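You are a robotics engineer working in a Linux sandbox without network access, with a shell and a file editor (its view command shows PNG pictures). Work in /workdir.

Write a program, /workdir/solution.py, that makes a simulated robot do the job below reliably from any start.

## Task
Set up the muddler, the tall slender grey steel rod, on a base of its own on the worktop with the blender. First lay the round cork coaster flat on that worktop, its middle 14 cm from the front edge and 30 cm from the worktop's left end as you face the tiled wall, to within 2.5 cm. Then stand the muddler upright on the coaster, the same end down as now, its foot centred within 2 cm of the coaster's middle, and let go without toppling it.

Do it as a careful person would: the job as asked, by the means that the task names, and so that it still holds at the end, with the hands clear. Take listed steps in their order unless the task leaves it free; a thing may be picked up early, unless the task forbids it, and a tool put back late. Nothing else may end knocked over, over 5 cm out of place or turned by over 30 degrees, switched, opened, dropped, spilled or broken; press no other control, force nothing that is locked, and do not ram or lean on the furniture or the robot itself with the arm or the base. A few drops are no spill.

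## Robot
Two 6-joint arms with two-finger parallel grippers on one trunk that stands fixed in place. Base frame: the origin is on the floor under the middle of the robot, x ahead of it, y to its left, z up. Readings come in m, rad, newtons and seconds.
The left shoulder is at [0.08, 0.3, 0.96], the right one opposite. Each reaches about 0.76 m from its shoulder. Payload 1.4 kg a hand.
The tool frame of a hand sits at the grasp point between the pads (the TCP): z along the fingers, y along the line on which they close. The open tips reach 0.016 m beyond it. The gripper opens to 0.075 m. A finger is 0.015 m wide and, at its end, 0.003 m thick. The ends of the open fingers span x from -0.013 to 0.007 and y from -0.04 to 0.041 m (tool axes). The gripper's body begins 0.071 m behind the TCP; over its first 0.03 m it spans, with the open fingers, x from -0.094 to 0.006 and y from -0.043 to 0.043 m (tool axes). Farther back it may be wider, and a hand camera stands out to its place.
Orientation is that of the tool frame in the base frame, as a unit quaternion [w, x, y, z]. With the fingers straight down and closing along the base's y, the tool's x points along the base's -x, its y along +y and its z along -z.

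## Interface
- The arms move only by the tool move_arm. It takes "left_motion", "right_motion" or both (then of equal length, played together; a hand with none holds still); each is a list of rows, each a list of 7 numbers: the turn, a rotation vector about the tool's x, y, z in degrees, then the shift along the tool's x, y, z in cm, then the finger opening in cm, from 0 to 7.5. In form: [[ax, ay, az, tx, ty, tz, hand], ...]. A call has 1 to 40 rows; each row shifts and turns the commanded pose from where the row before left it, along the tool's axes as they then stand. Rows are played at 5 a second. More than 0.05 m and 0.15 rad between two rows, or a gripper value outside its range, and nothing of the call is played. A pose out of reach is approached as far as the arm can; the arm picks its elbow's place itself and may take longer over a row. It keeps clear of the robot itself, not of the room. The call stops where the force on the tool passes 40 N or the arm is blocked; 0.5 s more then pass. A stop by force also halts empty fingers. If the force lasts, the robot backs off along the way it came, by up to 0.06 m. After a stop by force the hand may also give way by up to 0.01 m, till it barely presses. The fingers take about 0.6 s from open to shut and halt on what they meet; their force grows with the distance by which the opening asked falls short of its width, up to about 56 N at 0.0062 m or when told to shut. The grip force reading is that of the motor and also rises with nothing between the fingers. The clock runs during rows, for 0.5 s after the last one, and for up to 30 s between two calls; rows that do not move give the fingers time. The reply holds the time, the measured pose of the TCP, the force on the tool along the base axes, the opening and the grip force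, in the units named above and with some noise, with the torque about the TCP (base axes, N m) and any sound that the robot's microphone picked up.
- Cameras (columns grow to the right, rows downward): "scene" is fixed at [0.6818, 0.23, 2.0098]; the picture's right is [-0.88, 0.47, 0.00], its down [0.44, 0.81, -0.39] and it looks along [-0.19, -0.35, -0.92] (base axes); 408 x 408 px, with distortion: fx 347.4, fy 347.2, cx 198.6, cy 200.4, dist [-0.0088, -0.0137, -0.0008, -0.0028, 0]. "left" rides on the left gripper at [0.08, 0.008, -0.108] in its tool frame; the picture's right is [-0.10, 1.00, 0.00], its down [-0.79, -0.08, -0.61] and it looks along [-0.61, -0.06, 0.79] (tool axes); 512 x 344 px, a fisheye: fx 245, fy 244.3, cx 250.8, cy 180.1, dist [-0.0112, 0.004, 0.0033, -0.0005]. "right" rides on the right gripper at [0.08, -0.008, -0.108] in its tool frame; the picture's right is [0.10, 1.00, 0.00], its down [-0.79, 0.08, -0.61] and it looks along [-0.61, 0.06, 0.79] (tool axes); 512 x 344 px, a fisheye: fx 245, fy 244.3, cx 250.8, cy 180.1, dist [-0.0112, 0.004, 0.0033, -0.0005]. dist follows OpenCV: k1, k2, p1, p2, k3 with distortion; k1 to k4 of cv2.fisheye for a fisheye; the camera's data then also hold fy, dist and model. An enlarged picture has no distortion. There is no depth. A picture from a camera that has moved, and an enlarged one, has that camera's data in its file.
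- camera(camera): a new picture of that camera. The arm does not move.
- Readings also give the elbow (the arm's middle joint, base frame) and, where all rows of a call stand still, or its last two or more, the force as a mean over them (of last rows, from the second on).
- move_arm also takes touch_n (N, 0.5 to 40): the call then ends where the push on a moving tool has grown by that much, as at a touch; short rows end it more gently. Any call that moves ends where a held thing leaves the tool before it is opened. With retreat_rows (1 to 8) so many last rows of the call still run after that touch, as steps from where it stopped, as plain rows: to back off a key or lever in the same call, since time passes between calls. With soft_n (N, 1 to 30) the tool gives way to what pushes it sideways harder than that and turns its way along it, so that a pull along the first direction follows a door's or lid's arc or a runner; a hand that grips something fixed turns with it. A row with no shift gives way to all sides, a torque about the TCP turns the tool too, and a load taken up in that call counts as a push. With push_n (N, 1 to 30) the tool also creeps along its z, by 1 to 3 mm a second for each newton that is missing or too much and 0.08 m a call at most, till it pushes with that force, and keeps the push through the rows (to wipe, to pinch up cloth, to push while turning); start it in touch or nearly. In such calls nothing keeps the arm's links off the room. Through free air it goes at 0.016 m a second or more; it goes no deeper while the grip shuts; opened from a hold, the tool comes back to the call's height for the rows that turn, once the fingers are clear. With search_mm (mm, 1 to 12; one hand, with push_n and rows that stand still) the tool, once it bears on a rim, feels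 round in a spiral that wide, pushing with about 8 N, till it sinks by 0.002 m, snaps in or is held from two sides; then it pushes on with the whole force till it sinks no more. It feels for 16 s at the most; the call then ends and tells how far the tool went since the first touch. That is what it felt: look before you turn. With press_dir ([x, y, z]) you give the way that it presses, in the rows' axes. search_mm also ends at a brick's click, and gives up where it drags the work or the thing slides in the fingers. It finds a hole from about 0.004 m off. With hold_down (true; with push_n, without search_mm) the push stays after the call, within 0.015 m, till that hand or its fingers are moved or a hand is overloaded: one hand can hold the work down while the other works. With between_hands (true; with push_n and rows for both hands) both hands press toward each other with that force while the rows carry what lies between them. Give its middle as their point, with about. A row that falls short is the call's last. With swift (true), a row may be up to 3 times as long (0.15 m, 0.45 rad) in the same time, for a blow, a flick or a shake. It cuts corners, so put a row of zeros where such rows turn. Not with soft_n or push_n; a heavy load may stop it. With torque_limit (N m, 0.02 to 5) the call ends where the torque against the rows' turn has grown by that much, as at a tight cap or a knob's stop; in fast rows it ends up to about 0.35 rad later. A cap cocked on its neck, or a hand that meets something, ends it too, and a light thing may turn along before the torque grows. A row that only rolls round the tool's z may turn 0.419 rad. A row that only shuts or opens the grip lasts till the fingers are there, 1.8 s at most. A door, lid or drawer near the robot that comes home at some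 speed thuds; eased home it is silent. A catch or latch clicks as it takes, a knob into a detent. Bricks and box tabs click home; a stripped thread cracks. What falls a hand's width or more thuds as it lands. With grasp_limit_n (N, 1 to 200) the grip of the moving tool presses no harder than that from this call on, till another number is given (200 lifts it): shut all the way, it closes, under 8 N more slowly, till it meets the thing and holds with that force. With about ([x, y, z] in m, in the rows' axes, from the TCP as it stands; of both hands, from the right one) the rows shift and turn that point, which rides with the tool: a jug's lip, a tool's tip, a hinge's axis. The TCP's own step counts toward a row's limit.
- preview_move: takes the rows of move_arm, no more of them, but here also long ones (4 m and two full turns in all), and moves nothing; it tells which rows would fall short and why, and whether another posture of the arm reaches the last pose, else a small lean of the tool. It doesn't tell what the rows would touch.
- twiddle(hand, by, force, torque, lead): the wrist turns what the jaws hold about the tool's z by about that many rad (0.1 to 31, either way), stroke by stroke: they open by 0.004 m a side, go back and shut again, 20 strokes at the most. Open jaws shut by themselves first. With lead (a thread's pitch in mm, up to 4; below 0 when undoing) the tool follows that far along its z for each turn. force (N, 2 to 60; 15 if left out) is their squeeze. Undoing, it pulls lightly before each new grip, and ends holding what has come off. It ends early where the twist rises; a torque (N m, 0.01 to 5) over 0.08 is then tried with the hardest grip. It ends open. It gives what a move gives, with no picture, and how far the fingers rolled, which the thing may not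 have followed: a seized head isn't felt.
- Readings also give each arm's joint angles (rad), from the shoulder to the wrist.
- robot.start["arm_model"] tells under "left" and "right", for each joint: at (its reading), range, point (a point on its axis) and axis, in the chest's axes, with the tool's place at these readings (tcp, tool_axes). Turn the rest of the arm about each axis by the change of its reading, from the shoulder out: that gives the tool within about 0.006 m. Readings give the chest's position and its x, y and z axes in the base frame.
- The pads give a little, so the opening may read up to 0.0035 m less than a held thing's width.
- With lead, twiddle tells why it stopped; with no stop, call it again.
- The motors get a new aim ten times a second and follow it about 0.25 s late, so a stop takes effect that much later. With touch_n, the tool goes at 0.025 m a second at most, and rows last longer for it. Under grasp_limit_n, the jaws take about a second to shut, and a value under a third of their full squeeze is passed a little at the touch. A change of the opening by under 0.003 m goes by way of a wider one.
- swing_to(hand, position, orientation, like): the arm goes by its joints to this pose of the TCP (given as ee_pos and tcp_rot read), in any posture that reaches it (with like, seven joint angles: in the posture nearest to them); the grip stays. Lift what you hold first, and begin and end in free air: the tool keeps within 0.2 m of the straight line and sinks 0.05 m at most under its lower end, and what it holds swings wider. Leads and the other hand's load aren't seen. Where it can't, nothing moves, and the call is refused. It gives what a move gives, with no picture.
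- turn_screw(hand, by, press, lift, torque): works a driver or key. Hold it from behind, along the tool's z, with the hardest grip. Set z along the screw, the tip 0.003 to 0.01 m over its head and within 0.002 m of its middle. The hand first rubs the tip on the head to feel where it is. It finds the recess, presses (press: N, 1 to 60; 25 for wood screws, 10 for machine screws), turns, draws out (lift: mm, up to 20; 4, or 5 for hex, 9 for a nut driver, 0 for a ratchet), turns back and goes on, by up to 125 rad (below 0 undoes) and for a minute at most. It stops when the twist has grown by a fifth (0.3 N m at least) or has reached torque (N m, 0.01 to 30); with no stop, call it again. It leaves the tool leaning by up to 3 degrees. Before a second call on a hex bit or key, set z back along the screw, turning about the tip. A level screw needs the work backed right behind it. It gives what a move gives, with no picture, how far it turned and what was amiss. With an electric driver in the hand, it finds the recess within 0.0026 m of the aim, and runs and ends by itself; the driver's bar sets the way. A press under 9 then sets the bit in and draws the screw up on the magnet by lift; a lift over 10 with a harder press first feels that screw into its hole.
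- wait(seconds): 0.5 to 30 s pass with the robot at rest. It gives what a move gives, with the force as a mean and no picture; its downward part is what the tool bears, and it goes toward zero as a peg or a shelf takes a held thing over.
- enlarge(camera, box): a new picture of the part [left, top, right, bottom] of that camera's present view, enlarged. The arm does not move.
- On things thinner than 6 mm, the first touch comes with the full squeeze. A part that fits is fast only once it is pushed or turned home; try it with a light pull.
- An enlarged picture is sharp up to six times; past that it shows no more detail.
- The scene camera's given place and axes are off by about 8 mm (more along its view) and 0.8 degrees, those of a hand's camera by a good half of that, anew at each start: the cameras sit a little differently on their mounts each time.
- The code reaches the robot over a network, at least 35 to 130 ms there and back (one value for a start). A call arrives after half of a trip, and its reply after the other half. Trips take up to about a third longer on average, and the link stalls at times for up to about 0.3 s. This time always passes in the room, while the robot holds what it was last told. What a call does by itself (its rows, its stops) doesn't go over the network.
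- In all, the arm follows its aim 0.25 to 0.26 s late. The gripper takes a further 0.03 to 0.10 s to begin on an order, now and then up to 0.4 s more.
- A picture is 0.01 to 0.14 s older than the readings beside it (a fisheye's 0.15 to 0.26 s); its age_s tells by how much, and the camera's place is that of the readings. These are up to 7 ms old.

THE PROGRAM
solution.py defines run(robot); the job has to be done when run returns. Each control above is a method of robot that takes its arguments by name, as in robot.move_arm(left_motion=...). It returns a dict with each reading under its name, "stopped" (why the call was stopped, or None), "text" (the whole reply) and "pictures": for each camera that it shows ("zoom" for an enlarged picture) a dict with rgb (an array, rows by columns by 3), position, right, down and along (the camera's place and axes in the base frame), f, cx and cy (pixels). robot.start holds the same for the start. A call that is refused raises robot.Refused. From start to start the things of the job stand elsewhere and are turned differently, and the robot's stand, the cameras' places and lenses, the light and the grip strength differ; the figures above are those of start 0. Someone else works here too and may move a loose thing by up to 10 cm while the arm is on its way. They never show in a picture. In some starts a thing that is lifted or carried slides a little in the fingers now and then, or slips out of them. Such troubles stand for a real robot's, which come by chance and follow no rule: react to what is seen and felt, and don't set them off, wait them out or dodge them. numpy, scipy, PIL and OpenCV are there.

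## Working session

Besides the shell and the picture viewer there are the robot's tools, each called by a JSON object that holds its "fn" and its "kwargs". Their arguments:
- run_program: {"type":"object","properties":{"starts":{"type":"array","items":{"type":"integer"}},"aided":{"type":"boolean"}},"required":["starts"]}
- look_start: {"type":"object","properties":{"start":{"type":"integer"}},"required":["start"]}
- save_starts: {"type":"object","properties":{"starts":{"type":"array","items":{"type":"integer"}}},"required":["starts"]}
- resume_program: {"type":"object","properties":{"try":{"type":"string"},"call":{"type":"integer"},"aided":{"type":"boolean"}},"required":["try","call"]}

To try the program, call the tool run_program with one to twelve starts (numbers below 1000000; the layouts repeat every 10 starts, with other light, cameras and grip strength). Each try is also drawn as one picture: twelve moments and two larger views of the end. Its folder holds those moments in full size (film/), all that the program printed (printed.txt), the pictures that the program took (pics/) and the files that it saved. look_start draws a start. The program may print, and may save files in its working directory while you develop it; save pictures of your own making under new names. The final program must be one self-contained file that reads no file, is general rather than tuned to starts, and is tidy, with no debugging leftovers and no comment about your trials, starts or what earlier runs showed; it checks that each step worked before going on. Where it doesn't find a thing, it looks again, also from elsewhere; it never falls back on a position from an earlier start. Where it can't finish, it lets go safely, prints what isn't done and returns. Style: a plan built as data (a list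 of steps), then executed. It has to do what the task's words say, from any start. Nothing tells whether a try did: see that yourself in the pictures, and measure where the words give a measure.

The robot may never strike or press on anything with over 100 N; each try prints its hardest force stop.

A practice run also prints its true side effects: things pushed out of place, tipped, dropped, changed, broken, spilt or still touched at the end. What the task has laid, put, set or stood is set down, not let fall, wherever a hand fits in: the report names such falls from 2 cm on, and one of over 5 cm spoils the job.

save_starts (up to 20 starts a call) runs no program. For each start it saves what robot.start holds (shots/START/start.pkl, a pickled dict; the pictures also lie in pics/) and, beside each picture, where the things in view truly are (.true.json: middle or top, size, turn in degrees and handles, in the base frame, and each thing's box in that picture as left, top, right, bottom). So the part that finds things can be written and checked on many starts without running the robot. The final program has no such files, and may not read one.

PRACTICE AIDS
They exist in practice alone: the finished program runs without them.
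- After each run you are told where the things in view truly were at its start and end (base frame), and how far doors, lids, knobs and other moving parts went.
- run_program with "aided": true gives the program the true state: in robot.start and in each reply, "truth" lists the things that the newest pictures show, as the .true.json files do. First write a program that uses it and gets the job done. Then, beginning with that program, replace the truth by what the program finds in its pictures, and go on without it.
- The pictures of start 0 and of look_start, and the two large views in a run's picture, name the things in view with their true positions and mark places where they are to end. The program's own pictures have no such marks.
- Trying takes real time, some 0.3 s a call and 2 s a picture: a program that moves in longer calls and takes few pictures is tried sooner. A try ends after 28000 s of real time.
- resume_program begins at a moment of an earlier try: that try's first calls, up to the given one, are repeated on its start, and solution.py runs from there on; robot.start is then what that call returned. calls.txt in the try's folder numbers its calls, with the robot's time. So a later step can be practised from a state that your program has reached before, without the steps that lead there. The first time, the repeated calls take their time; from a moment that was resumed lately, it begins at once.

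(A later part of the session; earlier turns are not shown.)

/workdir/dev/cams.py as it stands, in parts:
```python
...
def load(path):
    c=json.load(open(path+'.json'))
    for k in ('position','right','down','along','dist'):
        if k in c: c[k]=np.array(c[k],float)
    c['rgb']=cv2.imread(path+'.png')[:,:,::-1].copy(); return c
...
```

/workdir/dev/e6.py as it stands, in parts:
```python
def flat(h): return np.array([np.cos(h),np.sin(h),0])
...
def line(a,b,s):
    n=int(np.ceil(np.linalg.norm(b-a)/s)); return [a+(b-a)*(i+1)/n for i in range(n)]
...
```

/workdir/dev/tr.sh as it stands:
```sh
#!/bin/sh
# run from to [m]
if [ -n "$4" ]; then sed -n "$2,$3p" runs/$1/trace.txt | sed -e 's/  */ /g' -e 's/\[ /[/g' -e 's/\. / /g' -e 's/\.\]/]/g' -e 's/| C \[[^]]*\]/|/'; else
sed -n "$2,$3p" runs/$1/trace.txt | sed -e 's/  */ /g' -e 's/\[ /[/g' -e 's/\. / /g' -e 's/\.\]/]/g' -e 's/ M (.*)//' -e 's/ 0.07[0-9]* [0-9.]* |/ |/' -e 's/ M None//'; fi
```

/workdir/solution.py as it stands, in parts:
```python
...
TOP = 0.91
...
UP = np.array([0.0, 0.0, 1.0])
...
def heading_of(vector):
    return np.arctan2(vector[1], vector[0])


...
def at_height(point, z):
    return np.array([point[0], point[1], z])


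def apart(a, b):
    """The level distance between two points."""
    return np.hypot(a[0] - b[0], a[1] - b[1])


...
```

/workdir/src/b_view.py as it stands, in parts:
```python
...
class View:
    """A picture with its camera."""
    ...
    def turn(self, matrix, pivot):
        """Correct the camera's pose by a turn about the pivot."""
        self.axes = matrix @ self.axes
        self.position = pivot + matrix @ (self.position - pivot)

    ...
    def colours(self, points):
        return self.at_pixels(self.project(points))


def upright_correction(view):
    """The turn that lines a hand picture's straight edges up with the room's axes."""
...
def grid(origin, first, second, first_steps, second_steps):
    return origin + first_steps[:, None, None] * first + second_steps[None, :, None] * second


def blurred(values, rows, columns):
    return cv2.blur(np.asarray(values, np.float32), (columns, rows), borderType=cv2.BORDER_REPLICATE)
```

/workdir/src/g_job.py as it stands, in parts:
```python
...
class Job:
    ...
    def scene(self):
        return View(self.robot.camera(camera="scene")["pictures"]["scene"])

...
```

```bash
cd /workdir && dev/tr.sh 013_start1 1 90 | cut -c1-170; cat runs/013_start1/printed.txt | head -40; ls runs/013_start1 runs/013_start1/film
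```

```text
1 l 1.4 [0.307 0.2988 0.9907] lag [-1 -0 -4] F [-1.2, -0.4, -1.8] | C [0.448, 0.203] 
2 l 4.5 [0.2985 0.3006 1.0896] lag [-2 1 -0] F [0.5, -1.4, 0.9] | C [0.448, 0.203] 
4 PICTURE left left ready_arms [0 0 0] | C [0.448, 0.203]
5 r 7.2 [0.305 -0.3011 0.9925] lag [-1 -0 -2] F [-0.4, -0.3, -2.2] | C [0.448, 0.203] 
6 r 10.4 [0.2998 -0.2991 1.0918] lag [-0 1 2] F [0.5, -0.8, 4.1] | C [0.448, 0.203] 
8 PICTURE right right ready_arms [0 0 0] | C [0.448, 0.203]
9 PICTURE scene scene search_scene None | C [0.448, 0.203]
10 PICTURE scene scene search_scene None | C [0.448, 0.203]
 fit [0.461 0.193 0.916] seen 1.00 [13 -10 -0]
coaster off [-71 175] true [-70 178]
STROKE left h=20 shift=[71 -175]
11 l 14.2 [0.4229 0.1806 1.0005] lag [-1 1 -0] F [-4.7, 3.7, -3.8] 0.0 45.3 | C [0.448, 0.203] 
13 PICTURE left left touch_coaster [-0.7 2.5 -4.6] | C [0.448, 0.203]
 fit [0.4506 0.203 0.9157] seen 0.96 [3 0 -0]
14 l 16.6 [0.4467 0.2011 0.963 ] lag [-0 -1 5] F [-0.8, -0.4, 1.7] 0.0 45.9 | C [0.448, 0.203] 
15 l 17.4 [0.4471 0.2016 0.9591] lag [0 -0 5] F [0.0, 0.0, 2.1] 0.0 46.2 | C [0.448, 0.203] 
16 l 18.2 [0.4462 0.2018 0.9543] lag [-1 0 5] F [-0.3, -1.1, 2.2] 0.0 45.8 | C [0.448, 0.203] 
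17 l 18.9 [0.4465 0.202 0.951 ] lag [-0 0 5] F [-0.1, -0.8, 2.2] 0.0 45.9 | C [0.448, 0.203] 
18 l 19.7 [0.4468 0.2019 0.947 ] lag [-0 0 5] F [-0.4, -0.5, 1.9] 0.0 46.2 | C [0.448, 0.203] 
19 l 20.5 [0.4473 0.2012 0.9428] lag [0 -0 5] F [-0.3, -0.5, 2.4] 0.0 46.3 | C [0.448, 0.203] 
20 l 21.2 [0.4471 0.2014 0.9381] lag [0 -0 4] F [-0.6, -0.5, 1.9] 0.0 45.1 | C [0.448, 0.203] 
21 l 22.0 [0.4486 0.2014 0.9376] lag [2 -0 8] F [-3.8, 0.6, 1.1] 0.0 45.7 | C [0.449, 0.203] 
22 l 22.8 [0.4502 0.201 0.9377] lag [3 -1 12] F [-0.1, -0.7, 4.0] 0.0 45.4 | C [0.45, 0.202] 
24 PICTURE left left touch_coaster [-2.3 1 -2.9] | C [0.45, 0.202]
 fit [0.4536 0.2041 0.915 ] seen 0.92 [4 2 -1]
25 l 25.3 [0.4493 0.2018 0.9574] lag [-1 1 -2] F [-4.3, 2.6, -2.8] 0.0 46.0 | C [0.45, 0.202] 
26 l 26.9 [0.4225 0.2692 0.9521] lag [-0 -0 -2] F [3.3, -1.7, 1.1] 0.0 46.0 | C [0.45, 0.202] 
27 l 28.0 [0.4228 0.269 0.9448] lag [-0 -0 1] F [2.8, 0.0, 3.6] 0.0 46.2 | C [0.45, 0.202] 
28 l 29.0 [0.4234 0.2697 0.9412] lag [1 0 4] F [0.5, -0.3, 2.1] 0.0 46.1 | C [0.45, 0.202] 
29 l 29.9 [0.4231 0.27 0.9357] lag [1 1 5] F [-0.4, -0.1, 1.8] 0.0 45.8 | C [0.45, 0.202] 
30 l 30.9 [0.4228 0.2676 0.9328] lag [-2 4 2] F [-3.7, 2.7, 0.1] 0.0 45.6 | C [0.45, 0.202] 
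31 l 31.9 [0.4231 0.2659 0.9322] lag [-5 10 4] F [-5.4, 3.4, 2.7] 0.0 46.5 | C [0.45, 0.202] 
32 l 33.0 [0.4233 0.2641 0.9319] lag [-9 17 5] F [-7.6, 4.9, 2.7] 0.0 46.3 | C [0.45, 0.202] 
34 PICTURE left left slide [-2.3 1 -2.9] | C [0.45, 0.202]
 fit [0.4563 0.2032 0.9145] seen 0.72 [6 1 -2]
35 l 36.0 [0.4293 0.2514 0.9312] lag [-17 30 4] F [-6.9, 6.3, 6.4] 0.0 45.5 | C [0.45, 0.202] 
37 PICTURE left left slide [-2.3 1 -2.9] | C [0.45, 0.202]
 fit [0.4549 0.2015 0.9142] seen 0.81 [5 -1 -2]
38 l 37.9 [0.4304 0.2503 0.9314] lag [-19 31 5] F [-8.4, 3.4, 7.9] 0.0 46.0 | C [0.45, 0.202] 
40 PICTURE left left slide [-2.3 1 -2.9] | C [0.45, 0.202]
 fit [0.4548 0.2021 0.9142] seen 0.79 [5 0 -2]
41 l 39.8 [0.4307 0.2512 0.9313] lag [-20 31 5] F [-6.1, 2.7, 10.8] 0.0 45.8 | C [0.45, 0.202] 
43 PICTURE left left slide [-2.3 1 -2.9] | C [0.45, 0.202]
 fit [0.4555 0.2021 0.9144] seen 0.78 [5 0 -2]
44 l 41.7 [0.4306 0.2515 0.9313] lag [-20 31 5] F [-6.6, 2.2, 12.8] 0.0 45.9 | C [0.45, 0.202] 
46 PICTURE left left slide [-2.3 1 -2.9] | C [0.45, 0.202]
 fit [0.4563 0.2019 0.9143] seen 0.72 [6 -0 -2]
47 l 43.6 [0.4305 0.2517 0.9313] lag [-22 32 5] F [-8.7, 2.9, 11.9] 0.0 45.6 | C [0.45, 0.202] 
49 PICTURE left left slide [-2.3 1 -2.9] | C [0.45, 0.202]
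 fit [0.4556 0.2021 0.9144] seen 0.74 [6 0 -2]
50 l 45.5 [0.4304 0.2518 0.9315] lag [-21 31 5] F [-9.4, 2.2, 10.8] 0.0 45.6 | C [0.45, 0.202] 
52 PICTURE left left slide [-2.3 1 -2.9] | C [0.45, 0.202]
 fit [0.4564 0.2021 0.9145] seen 0.72 [6 0 -1]
53 l 47.5 [0.4304 0.2519 0.9313] lag [-22 32 5] F [-10.6, 3.2, 13.1] 0.0 45.9 | C [0.45, 0.202] 
55 PICTURE left left slide [-2.3 1 -2.9] | C [0.45, 0.202]
 fit [0.4557 0.2024 0.9146] seen 0.75 [6 0 -1]
56 l 49.4 [0.4304 0.2518 0.9314] lag [-21 31 5] F [-8.7, 2.9, 12.2] 0.0 45.8 | C [0.45, 0.202] 
58 PICTURE left left slide [-2.3 1 -2.9] | C [0.45, 0.202]
 fit [0.4556 0.2023 0.9147] seen 0.74 [6 0 -1]
59 l 51.3 [0.4304 0.2518 0.9314] lag [-21 31 5] F [-8.5, 2.0, 12.4] 0.0 46.2 | C [0.45, 0.202] 
61 PICTURE left left slide [-2.3 1 -2.9] | C [0.45, 0.202]
 fit [0.4556 0.2022 0.9147] seen 0.75 [6 0 -1]
62 l 53.2 [0.4304 0.2518 0.9314] lag [-21 31 5] F [-8.1, 2.8, 12.2] 0.0 46.2 | C [0.45, 0.202] 
64 PICTURE left left slide [-2.3 1 -2.9] | C [0.45, 0.202]
 fit [0.4564 0.202 0.9146] seen 0.76 [6 0 -1]
65 l 55.2 [0.4304 0.2519 0.9314] lag [-22 32 5] F [-9.6, 2.8, 12.0] 0.0 46.2 | C [0.45, 0.202] 
67 PICTURE left left slide [-2.3 1 -2.9] | C [0.45, 0.202]
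 fit [0.4563 0.2022 0.9145] seen 0.75 [6 0 -1]
68 l 57.1 [0.4305 0.252 0.9314] lag [-22 32 5] F [-10.6, 3.0, 12.5] 0.0 45.8 | C [0.45, 0.202] 
70 PICTURE left left slide [-2.3 1 -2.9] | C [0.45, 0.202]
 fit [0.4557 0.2021 0.9144] seen 0.76 [6 0 -2]
71 l 59.0 [0.4303 0.2519 0.9315] lag [-21 32 5] F [-7.0, 2.9, 14.0] 0.0 46.2 | C [0.45, 0.202] 
73 PICTURE left left slide [-2.3 1 -2.9] | C [0.45, 0.202]
 fit [0.4557 0.2023 0.9146] seen 0.74 [6 0 -1]
74 l 60.9 [0.4304 0.2519 0.9315] lag [-21 31 5] F [-8.5, 2.6, 13.1] 0.0 45.5 | C [0.45, 0.202] 
76 PICTURE left left slide [-2.3 1 -2.9] | C [0.45, 0.202]
 fit [0.4557 0.2023 0.9146] seen 0.74 [6 0 -1]
77 l 62.8 [0.4304 0.2519 0.9315] lag [-21 31 5] F [-8.3, 3.4, 13.2] 0.0 45.7 | C [0.45, 0.202] 
78 l 64.8 [0.4154 0.2577 0.9553] lag [-1 -2 -6] F [-1.1, 0.5, -3.1] 0.0 46.2 | C [0.45, 0.202] 
79 l 65.8 [0.4141 0.2577 0.9913] lag [-1 0 -4] F [-3.4, 0.8, -2.9] 0.0 46.3 | C [0.45, 0.202] 
80 l 67.7 [0.3006 0.2998 1.0923] lag [1 -0 2] F [0.5, -1.5, 4.1] 0.0 46.2 | C [0.45, 0.202] 
81 PICTURE scene scene search_scene None | C [0.45, 0.202]
 fit [0.4633 0.1923 0.916 ] seen 1.00 [13 -10 -0]
coaster off [-69 174] true [-68 177]
STROKE left h=20 shift=[69 -174]
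82 l 69.8 [0.4154 0.1888 1.0012] lag [0 0 0] F [-4.0, 4.2, -4.5] 0.0 46.3 | C [0.45, 0.202] 
84 PICTURE left left touch_coaster [-2.3 1 -2.9] | C [0.45, 0.202]
 fit [0.4535 0.2021 0.9156] seen 1.00 [4 0 -0]
85 l 72.3 [0.4496 0.1999 0.963 ] lag [-0 -1 5] F [-1.0, -0.9, 2.5] 0.0 46.3 | C [0.45, 0.202] 
86 l 73.1 [0.4493 0.2003 0.9585] lag [-0 -0 5] F [0.2, -0.5, 2.5] 0.0 45.8 | C [0.45, 0.202] 
coaster off [-71. 175.] true [-70. 178.]
STROKE left h=20 shift=[  71. -175.]
coaster off [-69. 174.] true [-68. 177.]
STROKE left h=20 shift=[  69. -174.]
coaster off [-65. 172.] true [-64. 175.]
STROKE left h=20 shift=[  65. -172.]
coaster off [-62. 172.] true [-62. 175.]
STROKE left h=20 shift=[  62. -172.]
coaster off [-60. 172.] true [-59. 174.]
STROKE left h=15 shift=[  60. -172.]
coaster off [-56. 170.] true [-54. 173.]
STROKE left h=15 shift=[  56. -170.]
coaster off [-50. 156.] true [-48. 159.]
STROKE left h=15 shift=[  50. -156.]
coaster off [-46. 155.] true [-44. 158.]
STROKE left h=15 shift=[  46. -155.]
coaster off [-41. 147.] true [-39. 150.]
STROKE left h=15 shift=[  41. -147.]
coaster off [-37. 140.] true [-35. 143.]
STROKE left h=15 shift=[  37. -140.]
GAVE UP the coaster does not come to its place
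runs/013_start1:
calls.txt
film
film.png
log.pkl
pics
printed.txt
solution.py
trace.txt

runs/013_start1/film:
00_0s.png
01_23s.png
02_57s.png
03_101s.png
04_138s.png
05_189s.png
06_247s.png
07_324s.png
08_400s.png
09_479s.png
10_535s.png
11_582s.png
```

```bash
cd /workdir && for s in 3 8; do echo == $s; dev/tr.sh 013_start$s 24 75 | grep -v PICTURE | cut -c1-130 | sed -e 's/ 0.0 [0-9.]* |/ |/'; done
```

```text
== 3
 fit [0.3832 0.2344 0.9129] seen 0.90 [5 0 -3]
24 l 23.9 [0.3827 0.2301 0.9525] lag [-1 1 -1] F [-2.3, -0.1, -1.8] 0.0001 42.6 | C [0.378, 0.234] 
25 l 25.7 [0.3539 0.2991 0.9468] lag [0 -1 -1] F [2.8, -2.1, -0.1] 0.0001 42.8 | C [0.378, 0.234] 
26 l 26.9 [0.354 0.2998 0.9396] lag [0 -1 2] F [0.5, -0.8, 1.1] 0.0001 42.8 | C [0.378, 0.234] 
27 l 27.9 [0.3545 0.2994 0.9333] lag [1 -1 3] F [1.4, -0.6, 3.2] 0.0001 42.3 | C [0.378, 0.234] 
28 l 28.7 [0.3539 0.3004 0.929 ] lag [0 -1 3] F [-0.7, -1.3, 1.3] 0.0001 43.1 | C [0.378, 0.234] 
29 l 29.7 [0.3544 0.2957 0.9267] lag [-1 0 1] F [-1.1, 0.8, 0.5] 0.0001 42.6 | C [0.378, 0.234] 
30 l 30.7 [0.3564 0.2896 0.9251] lag [-2 0 -2] F [-4.1, 3.2, -2.0] 0.0001 42.4 | C [0.378, 0.234] 
31 l 31.7 [0.3601 0.2836 0.9277] lag [-2 0 -2] F [-2.6, 1.9, -2.8] 0.0001 43.2 | C [0.378, 0.234] 
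 fit [0.3853 0.2344 0.9145] seen 0.76 [7 0 -1]
34 l 34.5 [0.3705 0.2663 0.9295] lag [-1 1 -1] F [-2.5, 2.8, -1.1] 0.0001 43.1 | C [0.383, 0.22] 
 fit [0.3914 0.2191 0.9138] seen 0.79 [8 0 -2]
37 l 37.2 [0.377 0.2541 0.9282] lag [0 5 4] F [-0.8, 2.4, 2.2] 0.0001 42.0 | C [0.388, 0.208] 
 fit [0.3959 0.2071 0.9131] seen 0.81 [8 0 -3]
40 l 39.6 [0.382 0.2402 0.9265] lag [1 6 3] F [-1.1, 1.9, 1.3] 0.0001 43.1 | C [0.391, 0.193] 
 fit [0.3988 0.1917 0.9131] seen 0.85 [8 -1 -3]
43 l 42.2 [0.3841 0.2289 0.9255] lag [2 11 4] F [-4.2, 4.3, 0.8] 0.0001 42.7 | C [0.393, 0.183] 
 fit [0.4001 0.1804 0.9124] seen 0.83 [7 -2 -4]
46 l 44.6 [0.3846 0.2161 0.9258] lag [2 13 5] F [-2.6, 4.5, 1.2] 0.0001 42.6 | C [0.395, 0.17] 
 fit [0.4012 0.1673 0.9122] seen 0.86 [6 -3 -4]
49 l 47.2 [0.385 0.1984 0.9256] lag [2 12 5] F [-3.4, 3.7, 0.5] 0.0001 42.8 | C [0.396, 0.152] 
 fit [0.4029 0.1497 0.912 ] seen 0.86 [6 -2 -4]
52 l 50.0 [0.3852 0.1808 0.9254] lag [2 13 5] F [-4.1, 6.1, 1.9] 0.0001 42.5 | C [0.399, 0.135] 
 fit [0.4037 0.1322 0.9119] seen 0.88 [5 -3 -4]
55 l 52.6 [0.3851 0.1629 0.9249] lag [2 14 5] F [-2.3, 4.5, 1.0] 0.0001 42.5 | C [0.401, 0.118] 
 fit [0.4053 0.1151 0.9118] seen 0.97 [4 -3 -4]
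58 l 55.2 [0.3852 0.1474 0.9247] lag [2 16 5] F [-3.5, 5.5, 1.8] 0.0001 42.9 | C [0.404, 0.103] 
 fit [0.4081 0.1 0.9113] seen 0.96 [4 -3 -5]
61 l 57.8 [0.3852 0.1294 0.9251] lag [1 14 5] F [-2.5, 3.9, 3.0] 0.0001 42.7 | C [0.407, 0.086] 
 fit [0.4113 0.0826 0.911 ] seen 0.97 [4 -3 -5]
64 l 60.5 [0.3861 0.1167 0.9246] lag [-1 19 4] F [-4.5, 8.4, 1.7] 0.0001 43.0 | C [0.411, 0.074] 
 fit [0.4153 0.071 0.9106] seen 0.97 [4 -3 -5]
67 l 62.9 [0.3876 0.1068 0.9246] lag [-4 22 5] F [-4.3, 7.1, 3.2] 0.0001 42.8 | C [0.414, 0.065] 
 fit [0.4204 0.061 0.9101] seen 0.96 [5 -4 -6]
70 l 65.3 [0.3909 0.0979 0.9244] lag [-7 23 5] F [-4.6, 8.2, 3.4] 0.0001 42.1 | C [0.418, 0.057] 
 fit [0.4246 0.0519 0.9103] seen 0.94 [6 -3 -6]
73 l 67.7 [0.395 0.0875 0.9244] lag [-9 22 5] F [-6.0, 7.2, 4.8] 0.0001 42.8 | C [0.423, 0.046] 
== 8
23 l 24.4 [0.5686 0.2022 0.9342] lag [4 -2 13] F [1.0, -0.4, 3.5] | C [0.566, 0.207] 
24 l 25.2 [0.5706 0.2022 0.934 ] lag [6 -2 17] F [1.7, -0.6, 3.3] | C [0.566, 0.207] 
 fit [0.5696 0.2054 0.9149] seen 0.92 [4 -2 -1]
27 l 27.8 [0.5708 0.202 0.9585] lag [0 -0 2] F [-0.3, -0.2, -1.0] | C [0.566, 0.207] 
28 l 29.5 [0.5654 0.2747 0.945 ] lag [1 -3 -5] F [8.0, -1.2, 0.5] | C [0.566, 0.207] 
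29 l 30.7 [0.5651 0.2757 0.935 ] lag [1 -2 -5] F [5.1, 0.2, 1.6] | C [0.566, 0.207] 
30 l 31.5 [0.5658 0.2766 0.9347] lag [1 -2 -3] F [4.1, -0.6, 1.6] | C [0.566, 0.207] 
31 l 32.3 [0.565 0.2768 0.9317] lag [1 -2 -3] F [4.7, -0.7, 0.4] | C [0.566, 0.207] 
32 l 33.3 [0.5648 0.2736 0.929 ] lag [1 1 -4] F [2.8, 0.4, -0.3] | C [0.566, 0.207] 
33 l 34.2 [0.5643 0.2659 0.929 ] lag [1 0 -6] F [-3.3, 1.4, -2.6] | C [0.566, 0.207] 
34 l 35.2 [0.5641 0.2588 0.929 ] lag [0 -1 -0] F [5.7, 1.0, 1.4] | C [0.566, 0.207] 
 fit [0.5715 0.2034 0.9148] seen 0.76 [5 -4 -1]
37 l 38.0 [0.5649 0.2393 0.9283] lag [-2 2 3] F [-4.9, 0.7, 0.3] | C [0.566, 0.19] 
 fit [0.5723 0.1848 0.9146] seen 0.82 [6 -5 -1]
40 l 40.5 [0.5689 0.2249 0.9283] lag [0 7 6] F [-5.4, 3.8, -0.6] | C [0.566, 0.176] 
 fit [0.5714 0.1711 0.9148] seen 0.85 [5 -5 -1]
43 l 43.1 [0.5689 0.2105 0.9283] lag [2 9 9] F [-6.3, 3.3, 0.8] | C [0.564, 0.163] 
 fit [0.5701 0.1568 0.9153] seen 0.85 [6 -5 -1]
46 l 45.6 [0.5678 0.1951 0.9282] lag [3 11 9] F [-5.7, 4.4, 0.9] | C [0.562, 0.148] 
 fit [0.5674 0.1414 0.9152] seen 0.86 [5 -6 -1]
49 l 48.2 [0.5638 0.1721 0.9286] lag [3 5 9] F [-2.9, 1.7, 0.9] | C [0.56, 0.124] 
 fit [0.5647 0.1182 0.9154] seen 0.86 [5 -6 -1]
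52 l 50.9 [0.5597 0.1513 0.9287] lag [4 6 9] F [-5.8, 3.1, 0.0] | C [0.557, 0.103] 
 fit [0.5619 0.097 0.9156] seen 0.85 [5 -6 -0]
55 l 53.7 [0.5565 0.1326 0.9289] lag [5 8 9] F [-4.2, 3.7, 0.9] | C [0.555, 0.085] 
 fit [0.5593 0.0785 0.9157] seen 0.86 [4 -7 -0]
58 l 56.5 [0.5518 0.1132 0.9289] lag [5 8 9] F [-3.7, 3.9, 2.2] | C [0.553, 0.065] 
 fit [0.5571 0.0585 0.9163] seen 0.83 [4 -7 0]
61 l 59.3 [0.5466 0.0924 0.9294] lag [4 8 9] F [-6.8, 4.7, -1.3] | C [0.553, 0.045] 
 fit [0.5576 0.0369 0.9161] seen 0.85 [5 -8 0]
64 l 62.2 [0.5457 0.0732 0.9295] lag [5 11 9] F [-5.6, 4.1, 0.3] | C [0.554, 0.026] 
 fit [0.5587 0.0175 0.9162] seen 0.85 [5 -9 0]
 fit [0.572 0.0074 0.9162] seen 0.00 [18 -19 0]
68 l 65.0 [0.5435 0.0491 0.93 ] lag [5 9 9] F [-5.7, 5.2, -0.3] | C [0.556, 0.003] 
 fit [0.5609 -0.0065 0.9168] seen 0.85 [5 -10 1]
 fit [0.5772 -0.0106 0.9168] seen 0.00 [21 -14 1]
72 l 68.0 [0.5373 0.0162 0.9302] lag [5 4 9] F [-6.2, 5.5, -0.9] | C [0.56, -0.029] 
```

```bash
cd /workdir && dev/tr.sh 013_start8 75 90 | grep -v PICTURE | cut -c1-130 | sed -e 's/ 0.0 [0-9.]* |/ |/'; for s in 3 4 8 15; do echo == $s; cat runs/013_start$s/printed.txt; done;  dev/tr.sh 013_start3 75 110 | grep -v PICTURE | cut -c1-130 | sed -e 's/ 0.0001 [0-9.]* |/ |/'
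```

```text
72 l 68.0 [0.5373 0.0162 0.9302] lag [5 4 9] F [-6.2, 5.5, -0.9] | C [0.56, -0.029] 
 fit [0.568 -0.0406 0.9164] seen 0.74 [8 -12 0]
 fit [0.5507 -0.0293 0.9164] seen 0.00 [-9 -0 0]
76 l 70.9 [0.5234 0.0249 0.9549] lag [3 -1 -5] F [5.1, -2.8, 1.0] | C [0.56, -0.029] 
77 l 71.9 [0.5081 0.035 0.9859] lag [1 0 -9] F [0.1, 0.1, -2.2] | C [0.56, -0.029] 
78 l 74.9 [0.3028 0.2992 1.0959] lag [3 -1 6] F [0.9, 1.6, 3.8] | C [0.56, -0.029] 
 fit [0.5483 -0.0281 0.916 ] seen 1.00 [-12 1 -0]
coaster off [-11 -7] true [-8 -4]
STROKE left h=-40 shift=[11 7]
80 l 78.4 [0.532 -0.0032 1.0047] lag [2 2 4] F [-9.8, 7.3, -5.0] | C [0.56, -0.029] 
 fit [0.5623 -0.0365 0.9173] seen 1.00 [2 -7 1]
83 l 80.9 [0.5606 -0.0325 0.9633] lag [1 1 4] F [-11.3, 7.6, -3.4] | C [0.56, -0.029] 
== 3
coaster off [-95. 251.] true [-91. 259.]
STROKE left h=20 shift=[  95. -251.]
coaster off [ -8. -16.] true [ -6. -12.]
STROKE left h=-30 shift=[ 8. 16.]
coaster off [-3.  3.] true [-1.  8.]
== 4
coaster off [-32. 193.] true [-29. 200.]
STROKE left h=-30 shift=[-20. -34.]
Sliding again: the coaster has been moved
coaster off [  5. 133.] true [  7. 140.]
STROKE left h=-35 shift=[-36. -48.]
coaster off [-27.  81.] true [-25.  89.]
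STROKE right h=20 shift=[ 27. -81.]
coaster off [-14. -35.] true [-13. -27.]
STROKE right h=-20 shift=[14. 35.]
coaster off [-2.  3.] true [-1. 11.]
MUDDLER MOVED [ 0.124 -0.013 -0.085] at 0.0
== 8
coaster off [ -3. 228.] true [ -3. 232.]
STROKE left h=0 shift=[   3. -228.]
coaster off [-11.  -7.] true [-8. -4.]
STROKE left h=-40 shift=[11.  7.]
coaster off [-4. -2.] true [-2.  1.]
== 15
coaster off [-34. 205.] true [-32. 210.]
STROKE left h=5 shift=[  34. -205.]
coaster off [-3. 10.] true [-4. 17.]
 fit [0.4289 0.0416 0.9103] seen 0.96 [5 -3 -6]
76 l 70.1 [0.4005 0.0765 0.9245] lag [-9 22 5] F [-6.2, 7.1, 3.5] | C [0.428, 0.035] 
 fit [0.4357 0.028 0.9105] seen 0.93 [6 -3 -6]
79 l 72.7 [0.4091 0.0583 0.9247] lag [-7 19 5] F [-3.2, 6.1, -0.8] | C [0.437, 0.016] 
 fit [0.4461 0.0071 0.9107] seen 0.94 [5 -2 -5]
 fit [0.451 0.0047 0.9107] seen 0.99 [10 -4 -5]
83 l 75.8 [0.4248 0.0288 0.9252] lag [-2 11 5] F [-8.3, 6.8, 6.9] | C [0.452, -0.015] 
 fit [0.4585 -0.017 0.9107] seen 0.94 [5 -2 -5]
 fit [0.4632 -0.0199 0.9107] seen 0.92 [10 -5 -5]
87 l 78.7 [0.4319 0.0088 0.9251] lag [-2 11 5] F [-4.8, 6.4, 0.7] | C [0.461, -0.034] 
 fit [0.4676 -0.036 0.9105] seen 0.93 [7 -2 -5]
 fit [0.4727 -0.0392 0.9105] seen 0.78 [12 -5 -5]
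91 l 81.8 [0.4137 0.0134 0.9468] lag [-0 -0 -8] F [5.3, -5.1, 1.2] | C [0.462, -0.037] 
92 l 82.8 [0.412 0.0138 0.9937] lag [-2 0 -1] F [-5.8, 9.0, -4.4] | C [0.462, -0.037] 
93 l 85.5 [0.3008 0.298 1.0916] lag [1 -2 2] F [0.6, -1.1, 2.6] | C [0.462, -0.037] 
 fit [0.4725 -0.0422 0.916 ] seen 1.00 [10 -5 0]
coaster off [-8 -16] true [-6 -12]
STROKE left h=-30 shift=[8 16]
95 l 88.8 [0.4324 -0.0127 1.0026] lag [-1 1 2] F [-6.4, 7.1, -3.7] | C [0.462, -0.037] 
 fit [0.467 -0.0408 0.915 ] seen 1.00 [5 -4 -1]
98 l 91.4 [0.4607 -0.039 0.9595] lag [-3 -0 3] F [-0.6, 2.3, 1.1] | C [0.462, -0.037] 
99 l 92.2 [0.463 -0.0408 0.9607] lag [-0 -2 8] F [3.0, -2.5, 2.3] | C [0.462, -0.037] 
100 l 93.0 [0.4626 -0.0397 0.9555] lag [-1 -1 7] F [1.5, -1.9, 2.9] | C [0.462, -0.037] 
101 l 93.8 [0.4619 -0.0401 0.951 ] lag [-2 -1 6] F [-0.4, 0.5, 2.3] | C [0.462, -0.037] 
102 l 94.6 [0.4621 -0.0403 0.9475] lag [-1 -1 7] F [0.4, -0.7, 2.4] | C [0.462, -0.037] 
103 l 95.4 [0.4626 -0.0408 0.944 ] lag [-1 -2 7] F [0.0, -0.7, 1.4] | C [0.462, -0.037] 
```

```bash
cd /workdir && cat dev/tile.py && cat > dev/v1.py <<'EOF'
import pickle,sys,numpy as np,cv2
runs=sys.argv[2:]
rows=[]
for r in runs:
    L=pickle.load(open(f'runs/{r}/log.pkl','rb'))
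    ims=[np.asarray(e['cam']['rgb'])[...,::-1] for e in L if e['tag']=='run' and e['side']=='right']
    ims=[cv2.resize(i,(340,228),interpolation=cv2.INTER_AREA) for i in ims]
    while len(ims)<6: ims.append(np.zeros_like(ims[0]))
    rows.append(np.hstack(ims[:6]))
cv2.imwrite(sys.argv[1],np.vstack(rows))
EOF
python dev/v1.py dev/a.png 013_start1 013_start3 013_start4 013_start8 013_start15
```

```text
import sys,cv2,numpy as np,glob
out,cols,w=sys.argv[1],int(sys.argv[2]),int(sys.argv[3])
ims=[]
for f in sys.argv[4:]:
    im=cv2.imread(f); s=w/im.shape[1]; im=cv2.resize(im,None,fx=s,fy=s,interpolation=cv2.INTER_AREA if s<1 else cv2.INTER_CUBIC)[:,:w]
    cv2.putText(im,f.split('/')[-1][:-4],(4,14),0,0.45,(0,255,0),1); ims.append(im)
H=max(i.shape[0] for i in ims)
ims=[np.pad(i,((0,H-i.shape[0]),(0,w-i.shape[1]),(0,0))) for i in ims]
while len(ims)%cols: ims.append(ims[0]*0)
cv2.imwrite(out,np.vstack([np.hstack(ims[i:i+cols]) for i in range(0,len(ims),cols)]))
```

View /workdir/dev/a.png

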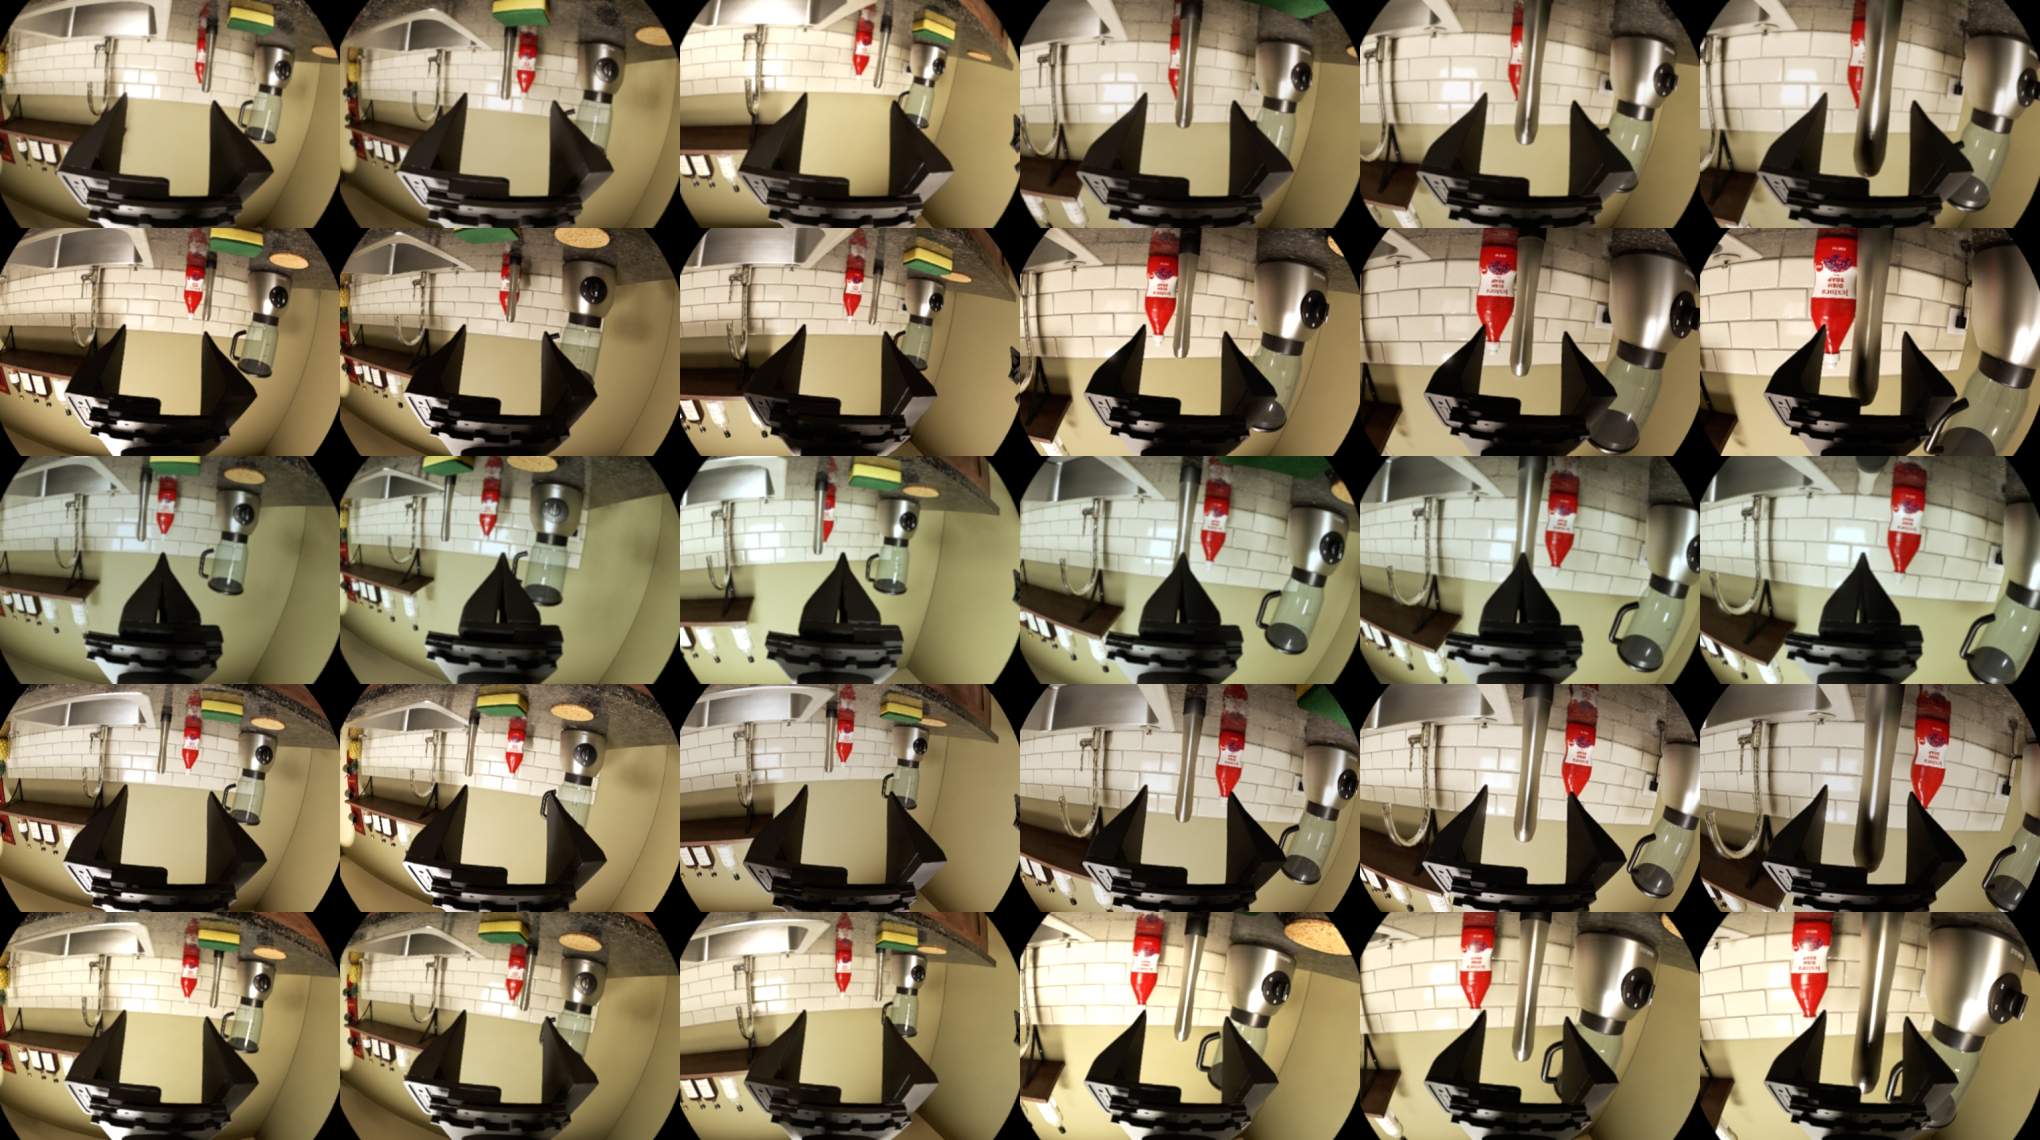

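```bash
cd /workdir && cat > dev/md.py <<'EOF'
import pickle,glob,numpy as np,cv2,sys
exec(''.join(open(f).read() for f in sorted(glob.glob('src/[a-e]_*.py'))))
np.set_printoptions(precision=4, suppress=True, linewidth=160)
def view_of(e):
    v=View(e['cam']); v.turn(e['rot']@e['skew']@e['rot'].T,e['pos']); v.turn(upright_correction(v),e['pos']); return v
def load(r,tags=('run',)):
    L=pickle.load(open(f'runs/{r}/log.pkl','rb'))
    return [e for e in L if e['tag'] in tags and e['side']=='right']
RUNS=[f'012_start{i}' for i in (0,2,3,4,5,7,9,13)]+[f'013_start{i}' for i in (1,3,4,8,15)]
EOF
cat > dev/v2.py <<'EOF'
exec(open('dev/md.py').read())
rows=[]
for r in ['013_start1','013_start3','013_start8','013_start15']:
    row=[]
    for e in load(r):
        v=view_of(e); m=at_height(e['truth']['steel muddler']['centre'],TOP)
        side=flat(heading_of(m-v.position)-np.pi/2)
        im=np.nan_to_num(v.colours(grid(m,UP,side,np.arange(0.24,-0.02,-0.0005),np.arange(-0.04,0.04,0.0005))))
        im=np.ascontiguousarray(np.uint8(im[...,::-1]*255))
        for h in (0,0.205): cv2.line(im,(0,int((0.24-h)/0.0005)),(20,int((0.24-h)/0.0005)),(0,255,0))
        cv2.line(im,(80,0),(80,30),(0,255,0))
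        row.append(im)
    rows.append(np.hstack(row))
cv2.imwrite('dev/a.png',np.vstack([np.hstack(rows[:2]),np.hstack(rows[2:])]))
import json
S=set()
for f in glob.glob('shots/*/pics/*scene.true.json')+glob.glob('shots/*/*scene.true.json'):
    for t in (lambda j: j if isinstance(j,list) else j.get('things',j))(json.load(open(f))):
        if t['name']=='steel muddler': S.add(tuple(t['size']))
print(S)
EOF
python dev/v2.py
```

```text
{(0.036, 0.036, 0.205)}
```

View /workdir/dev/a.png

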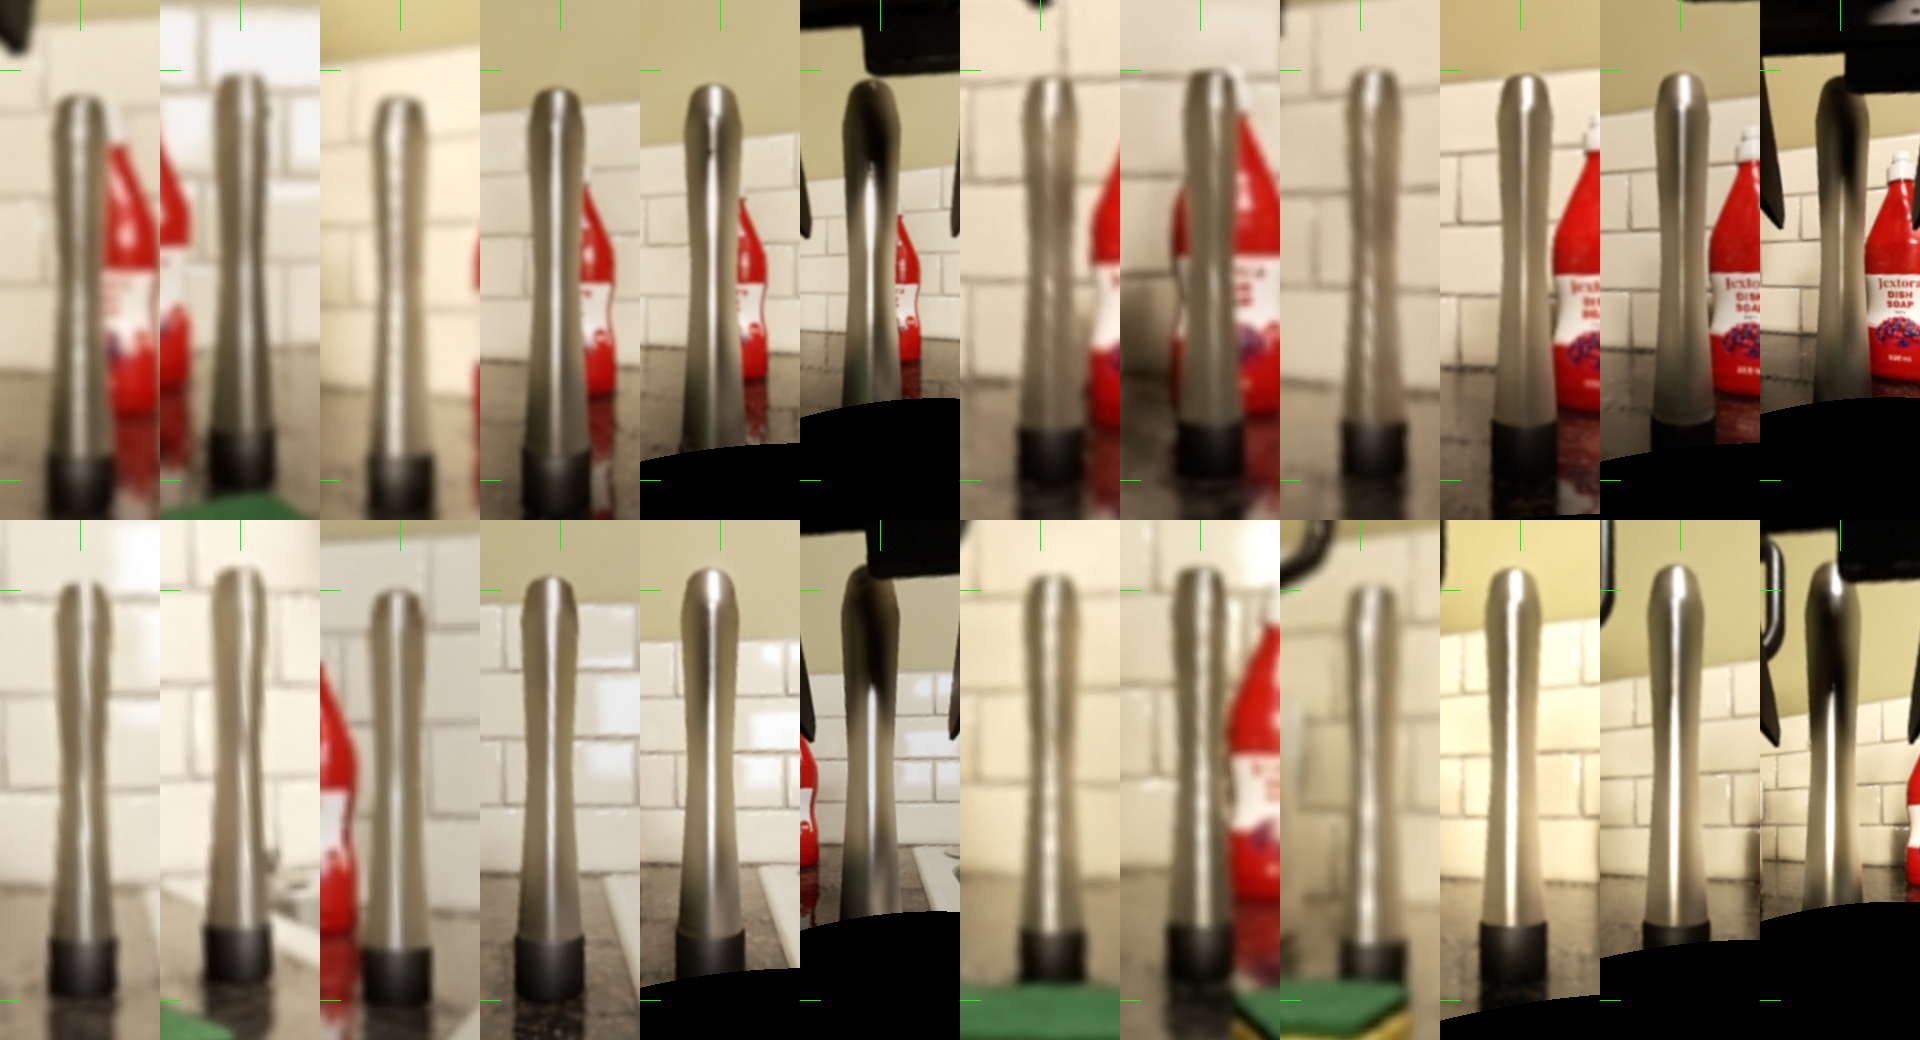

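```bash
cd /workdir && cat > dev/v3.py <<'EOF'
exec(open('dev/md.py').read())
H=np.arange(0.24,-0.02,-0.0005); S=np.arange(-0.03,0.03,0.00025)
P=[]
for r in RUNS:
    if r in('013_start4','012_start4'): continue
    for e in load(r)[3:5]:
        v=view_of(e); m=at_height(e['truth']['steel muddler']['centre'],TOP)
        side=flat(heading_of(m-v.position)-np.pi/2)
        R=v.colours(grid(m,UP,side,H,S))[...,0]
        R=blurred(np.nan_to_num(R),3,3)
        g=np.gradient(R,axis=1)
        c=len(S)//2
        l=(-g[:,c-100:c-20]).argmax(1)+c-100; rr=g[:,c+20:c+100].argmax(1)+c+20
        mid=int(np.median((l+rr)[100:250]/2))
        col=R[:,mid-24:mid+25].min(1); gt=-np.gradient(col); top=gt[20:130].argmax()+20
        j=(-np.gradient(R[:,mid-30:mid+30].mean(1)))[top+300:top+400].argmax()+top+300
        w=(rr-l)*0.00025/2
        P.append(np.interp(np.arange(0,410),np.arange(len(w))-top,w))
        print(r,'d %.3f'%apart(m,v.position),'top %.4f'%H[top],'junction %.4f'%(H[top]-H[j]),'lat %.4f'%S[mid])
P=np.array(P)
for k in list(range(0,40,4))+list(range(40,400,20)): print('%.4f %.4f %.4f'%(0.205-k*0.0005,np.median(P[:,k]),np.percentile(P[:,k],75)-np.percentile(P[:,k],25)))
EOF
python dev/v3.py
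```

```text
012_start0 d 0.256 top 0.1965 junction 0.1810 lat -0.0020
012_start0 d 0.188 top 0.1975 junction 0.1810 lat -0.0015
012_start2 d 0.259 top 0.2300 junction 0.1860 lat -0.0015
012_start2 d 0.187 top 0.2180 junction 0.1745 lat 0.0013
012_start3 d 0.258 top 0.2035 junction 0.1770 lat 0.0015
012_start3 d 0.189 top 0.2030 junction 0.1755 lat 0.0015
012_start5 d 0.257 top 0.2180 junction 0.1835 lat 0.0020
012_start5 d 0.185 top 0.2215 junction 0.1880 lat 0.0023
012_start7 d 0.259 top 0.2250 junction 0.1885 lat 0.0003
012_start7 d 0.189 top 0.2300 junction 0.1930 lat -0.0035
012_start9 d 0.260 top 0.2135 junction 0.1870 lat 0.0003
012_start9 d 0.187 top 0.2170 junction 0.1985 lat 0.0040
012_start13 d 0.258 top 0.2035 junction 0.1770 lat 0.0023
012_start13 d 0.188 top 0.2060 junction 0.1785 lat 0.0023
013_start1 d 0.259 top 0.1945 junction 0.1905 lat -0.0020
013_start1 d 0.188 top 0.1975 junction 0.1815 lat -0.0037
013_start3 d 0.259 top 0.2025 junction 0.1755 lat 0.0020
013_start3 d 0.188 top 0.2040 junction 0.1760 lat 0.0008
013_start8 d 0.259 top 0.2115 junction 0.1840 lat -0.0055
013_start8 d 0.188 top 0.2145 junction 0.1835 lat -0.0052
013_start15 d 0.255 top 0.2155 junction 0.1785 lat -0.0037
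013_start15 d 0.183 top 0.2180 junction 0.1810 lat -0.0022
0.2050 0.0076 0.0024
0.2030 0.0090 0.0010
0.2010 0.0101 0.0010
0.1990 0.0114 0.0007
0.1970 0.0116 0.0005
0.1950 0.0122 0.0006
0.1930 0.0126 0.0007
0.1910 0.0129 0.0005
0.1890 0.0132 0.0007
0.1870 0.0136 0.0006
0.1850 0.0141 0.0006
0.1750 0.0141 0.0006
0.1650 0.0135 0.0008
0.1550 0.0131 0.0007
0.1450 0.0128 0.0008
0.1350 0.0121 0.0008
0.1250 0.0118 0.0014
0.1150 0.0113 0.0012
0.1050 0.0114 0.0007
0.0950 0.0121 0.0023
0.0850 0.0126 0.0015
0.0750 0.0134 0.0010
0.0650 0.0139 0.0022
0.0550 0.0149 0.0013
0.0450 0.0160 0.0026
0.0350 0.0159 0.0025
0.0250 0.0170 0.0011
0.0150 0.0171 0.0023
```

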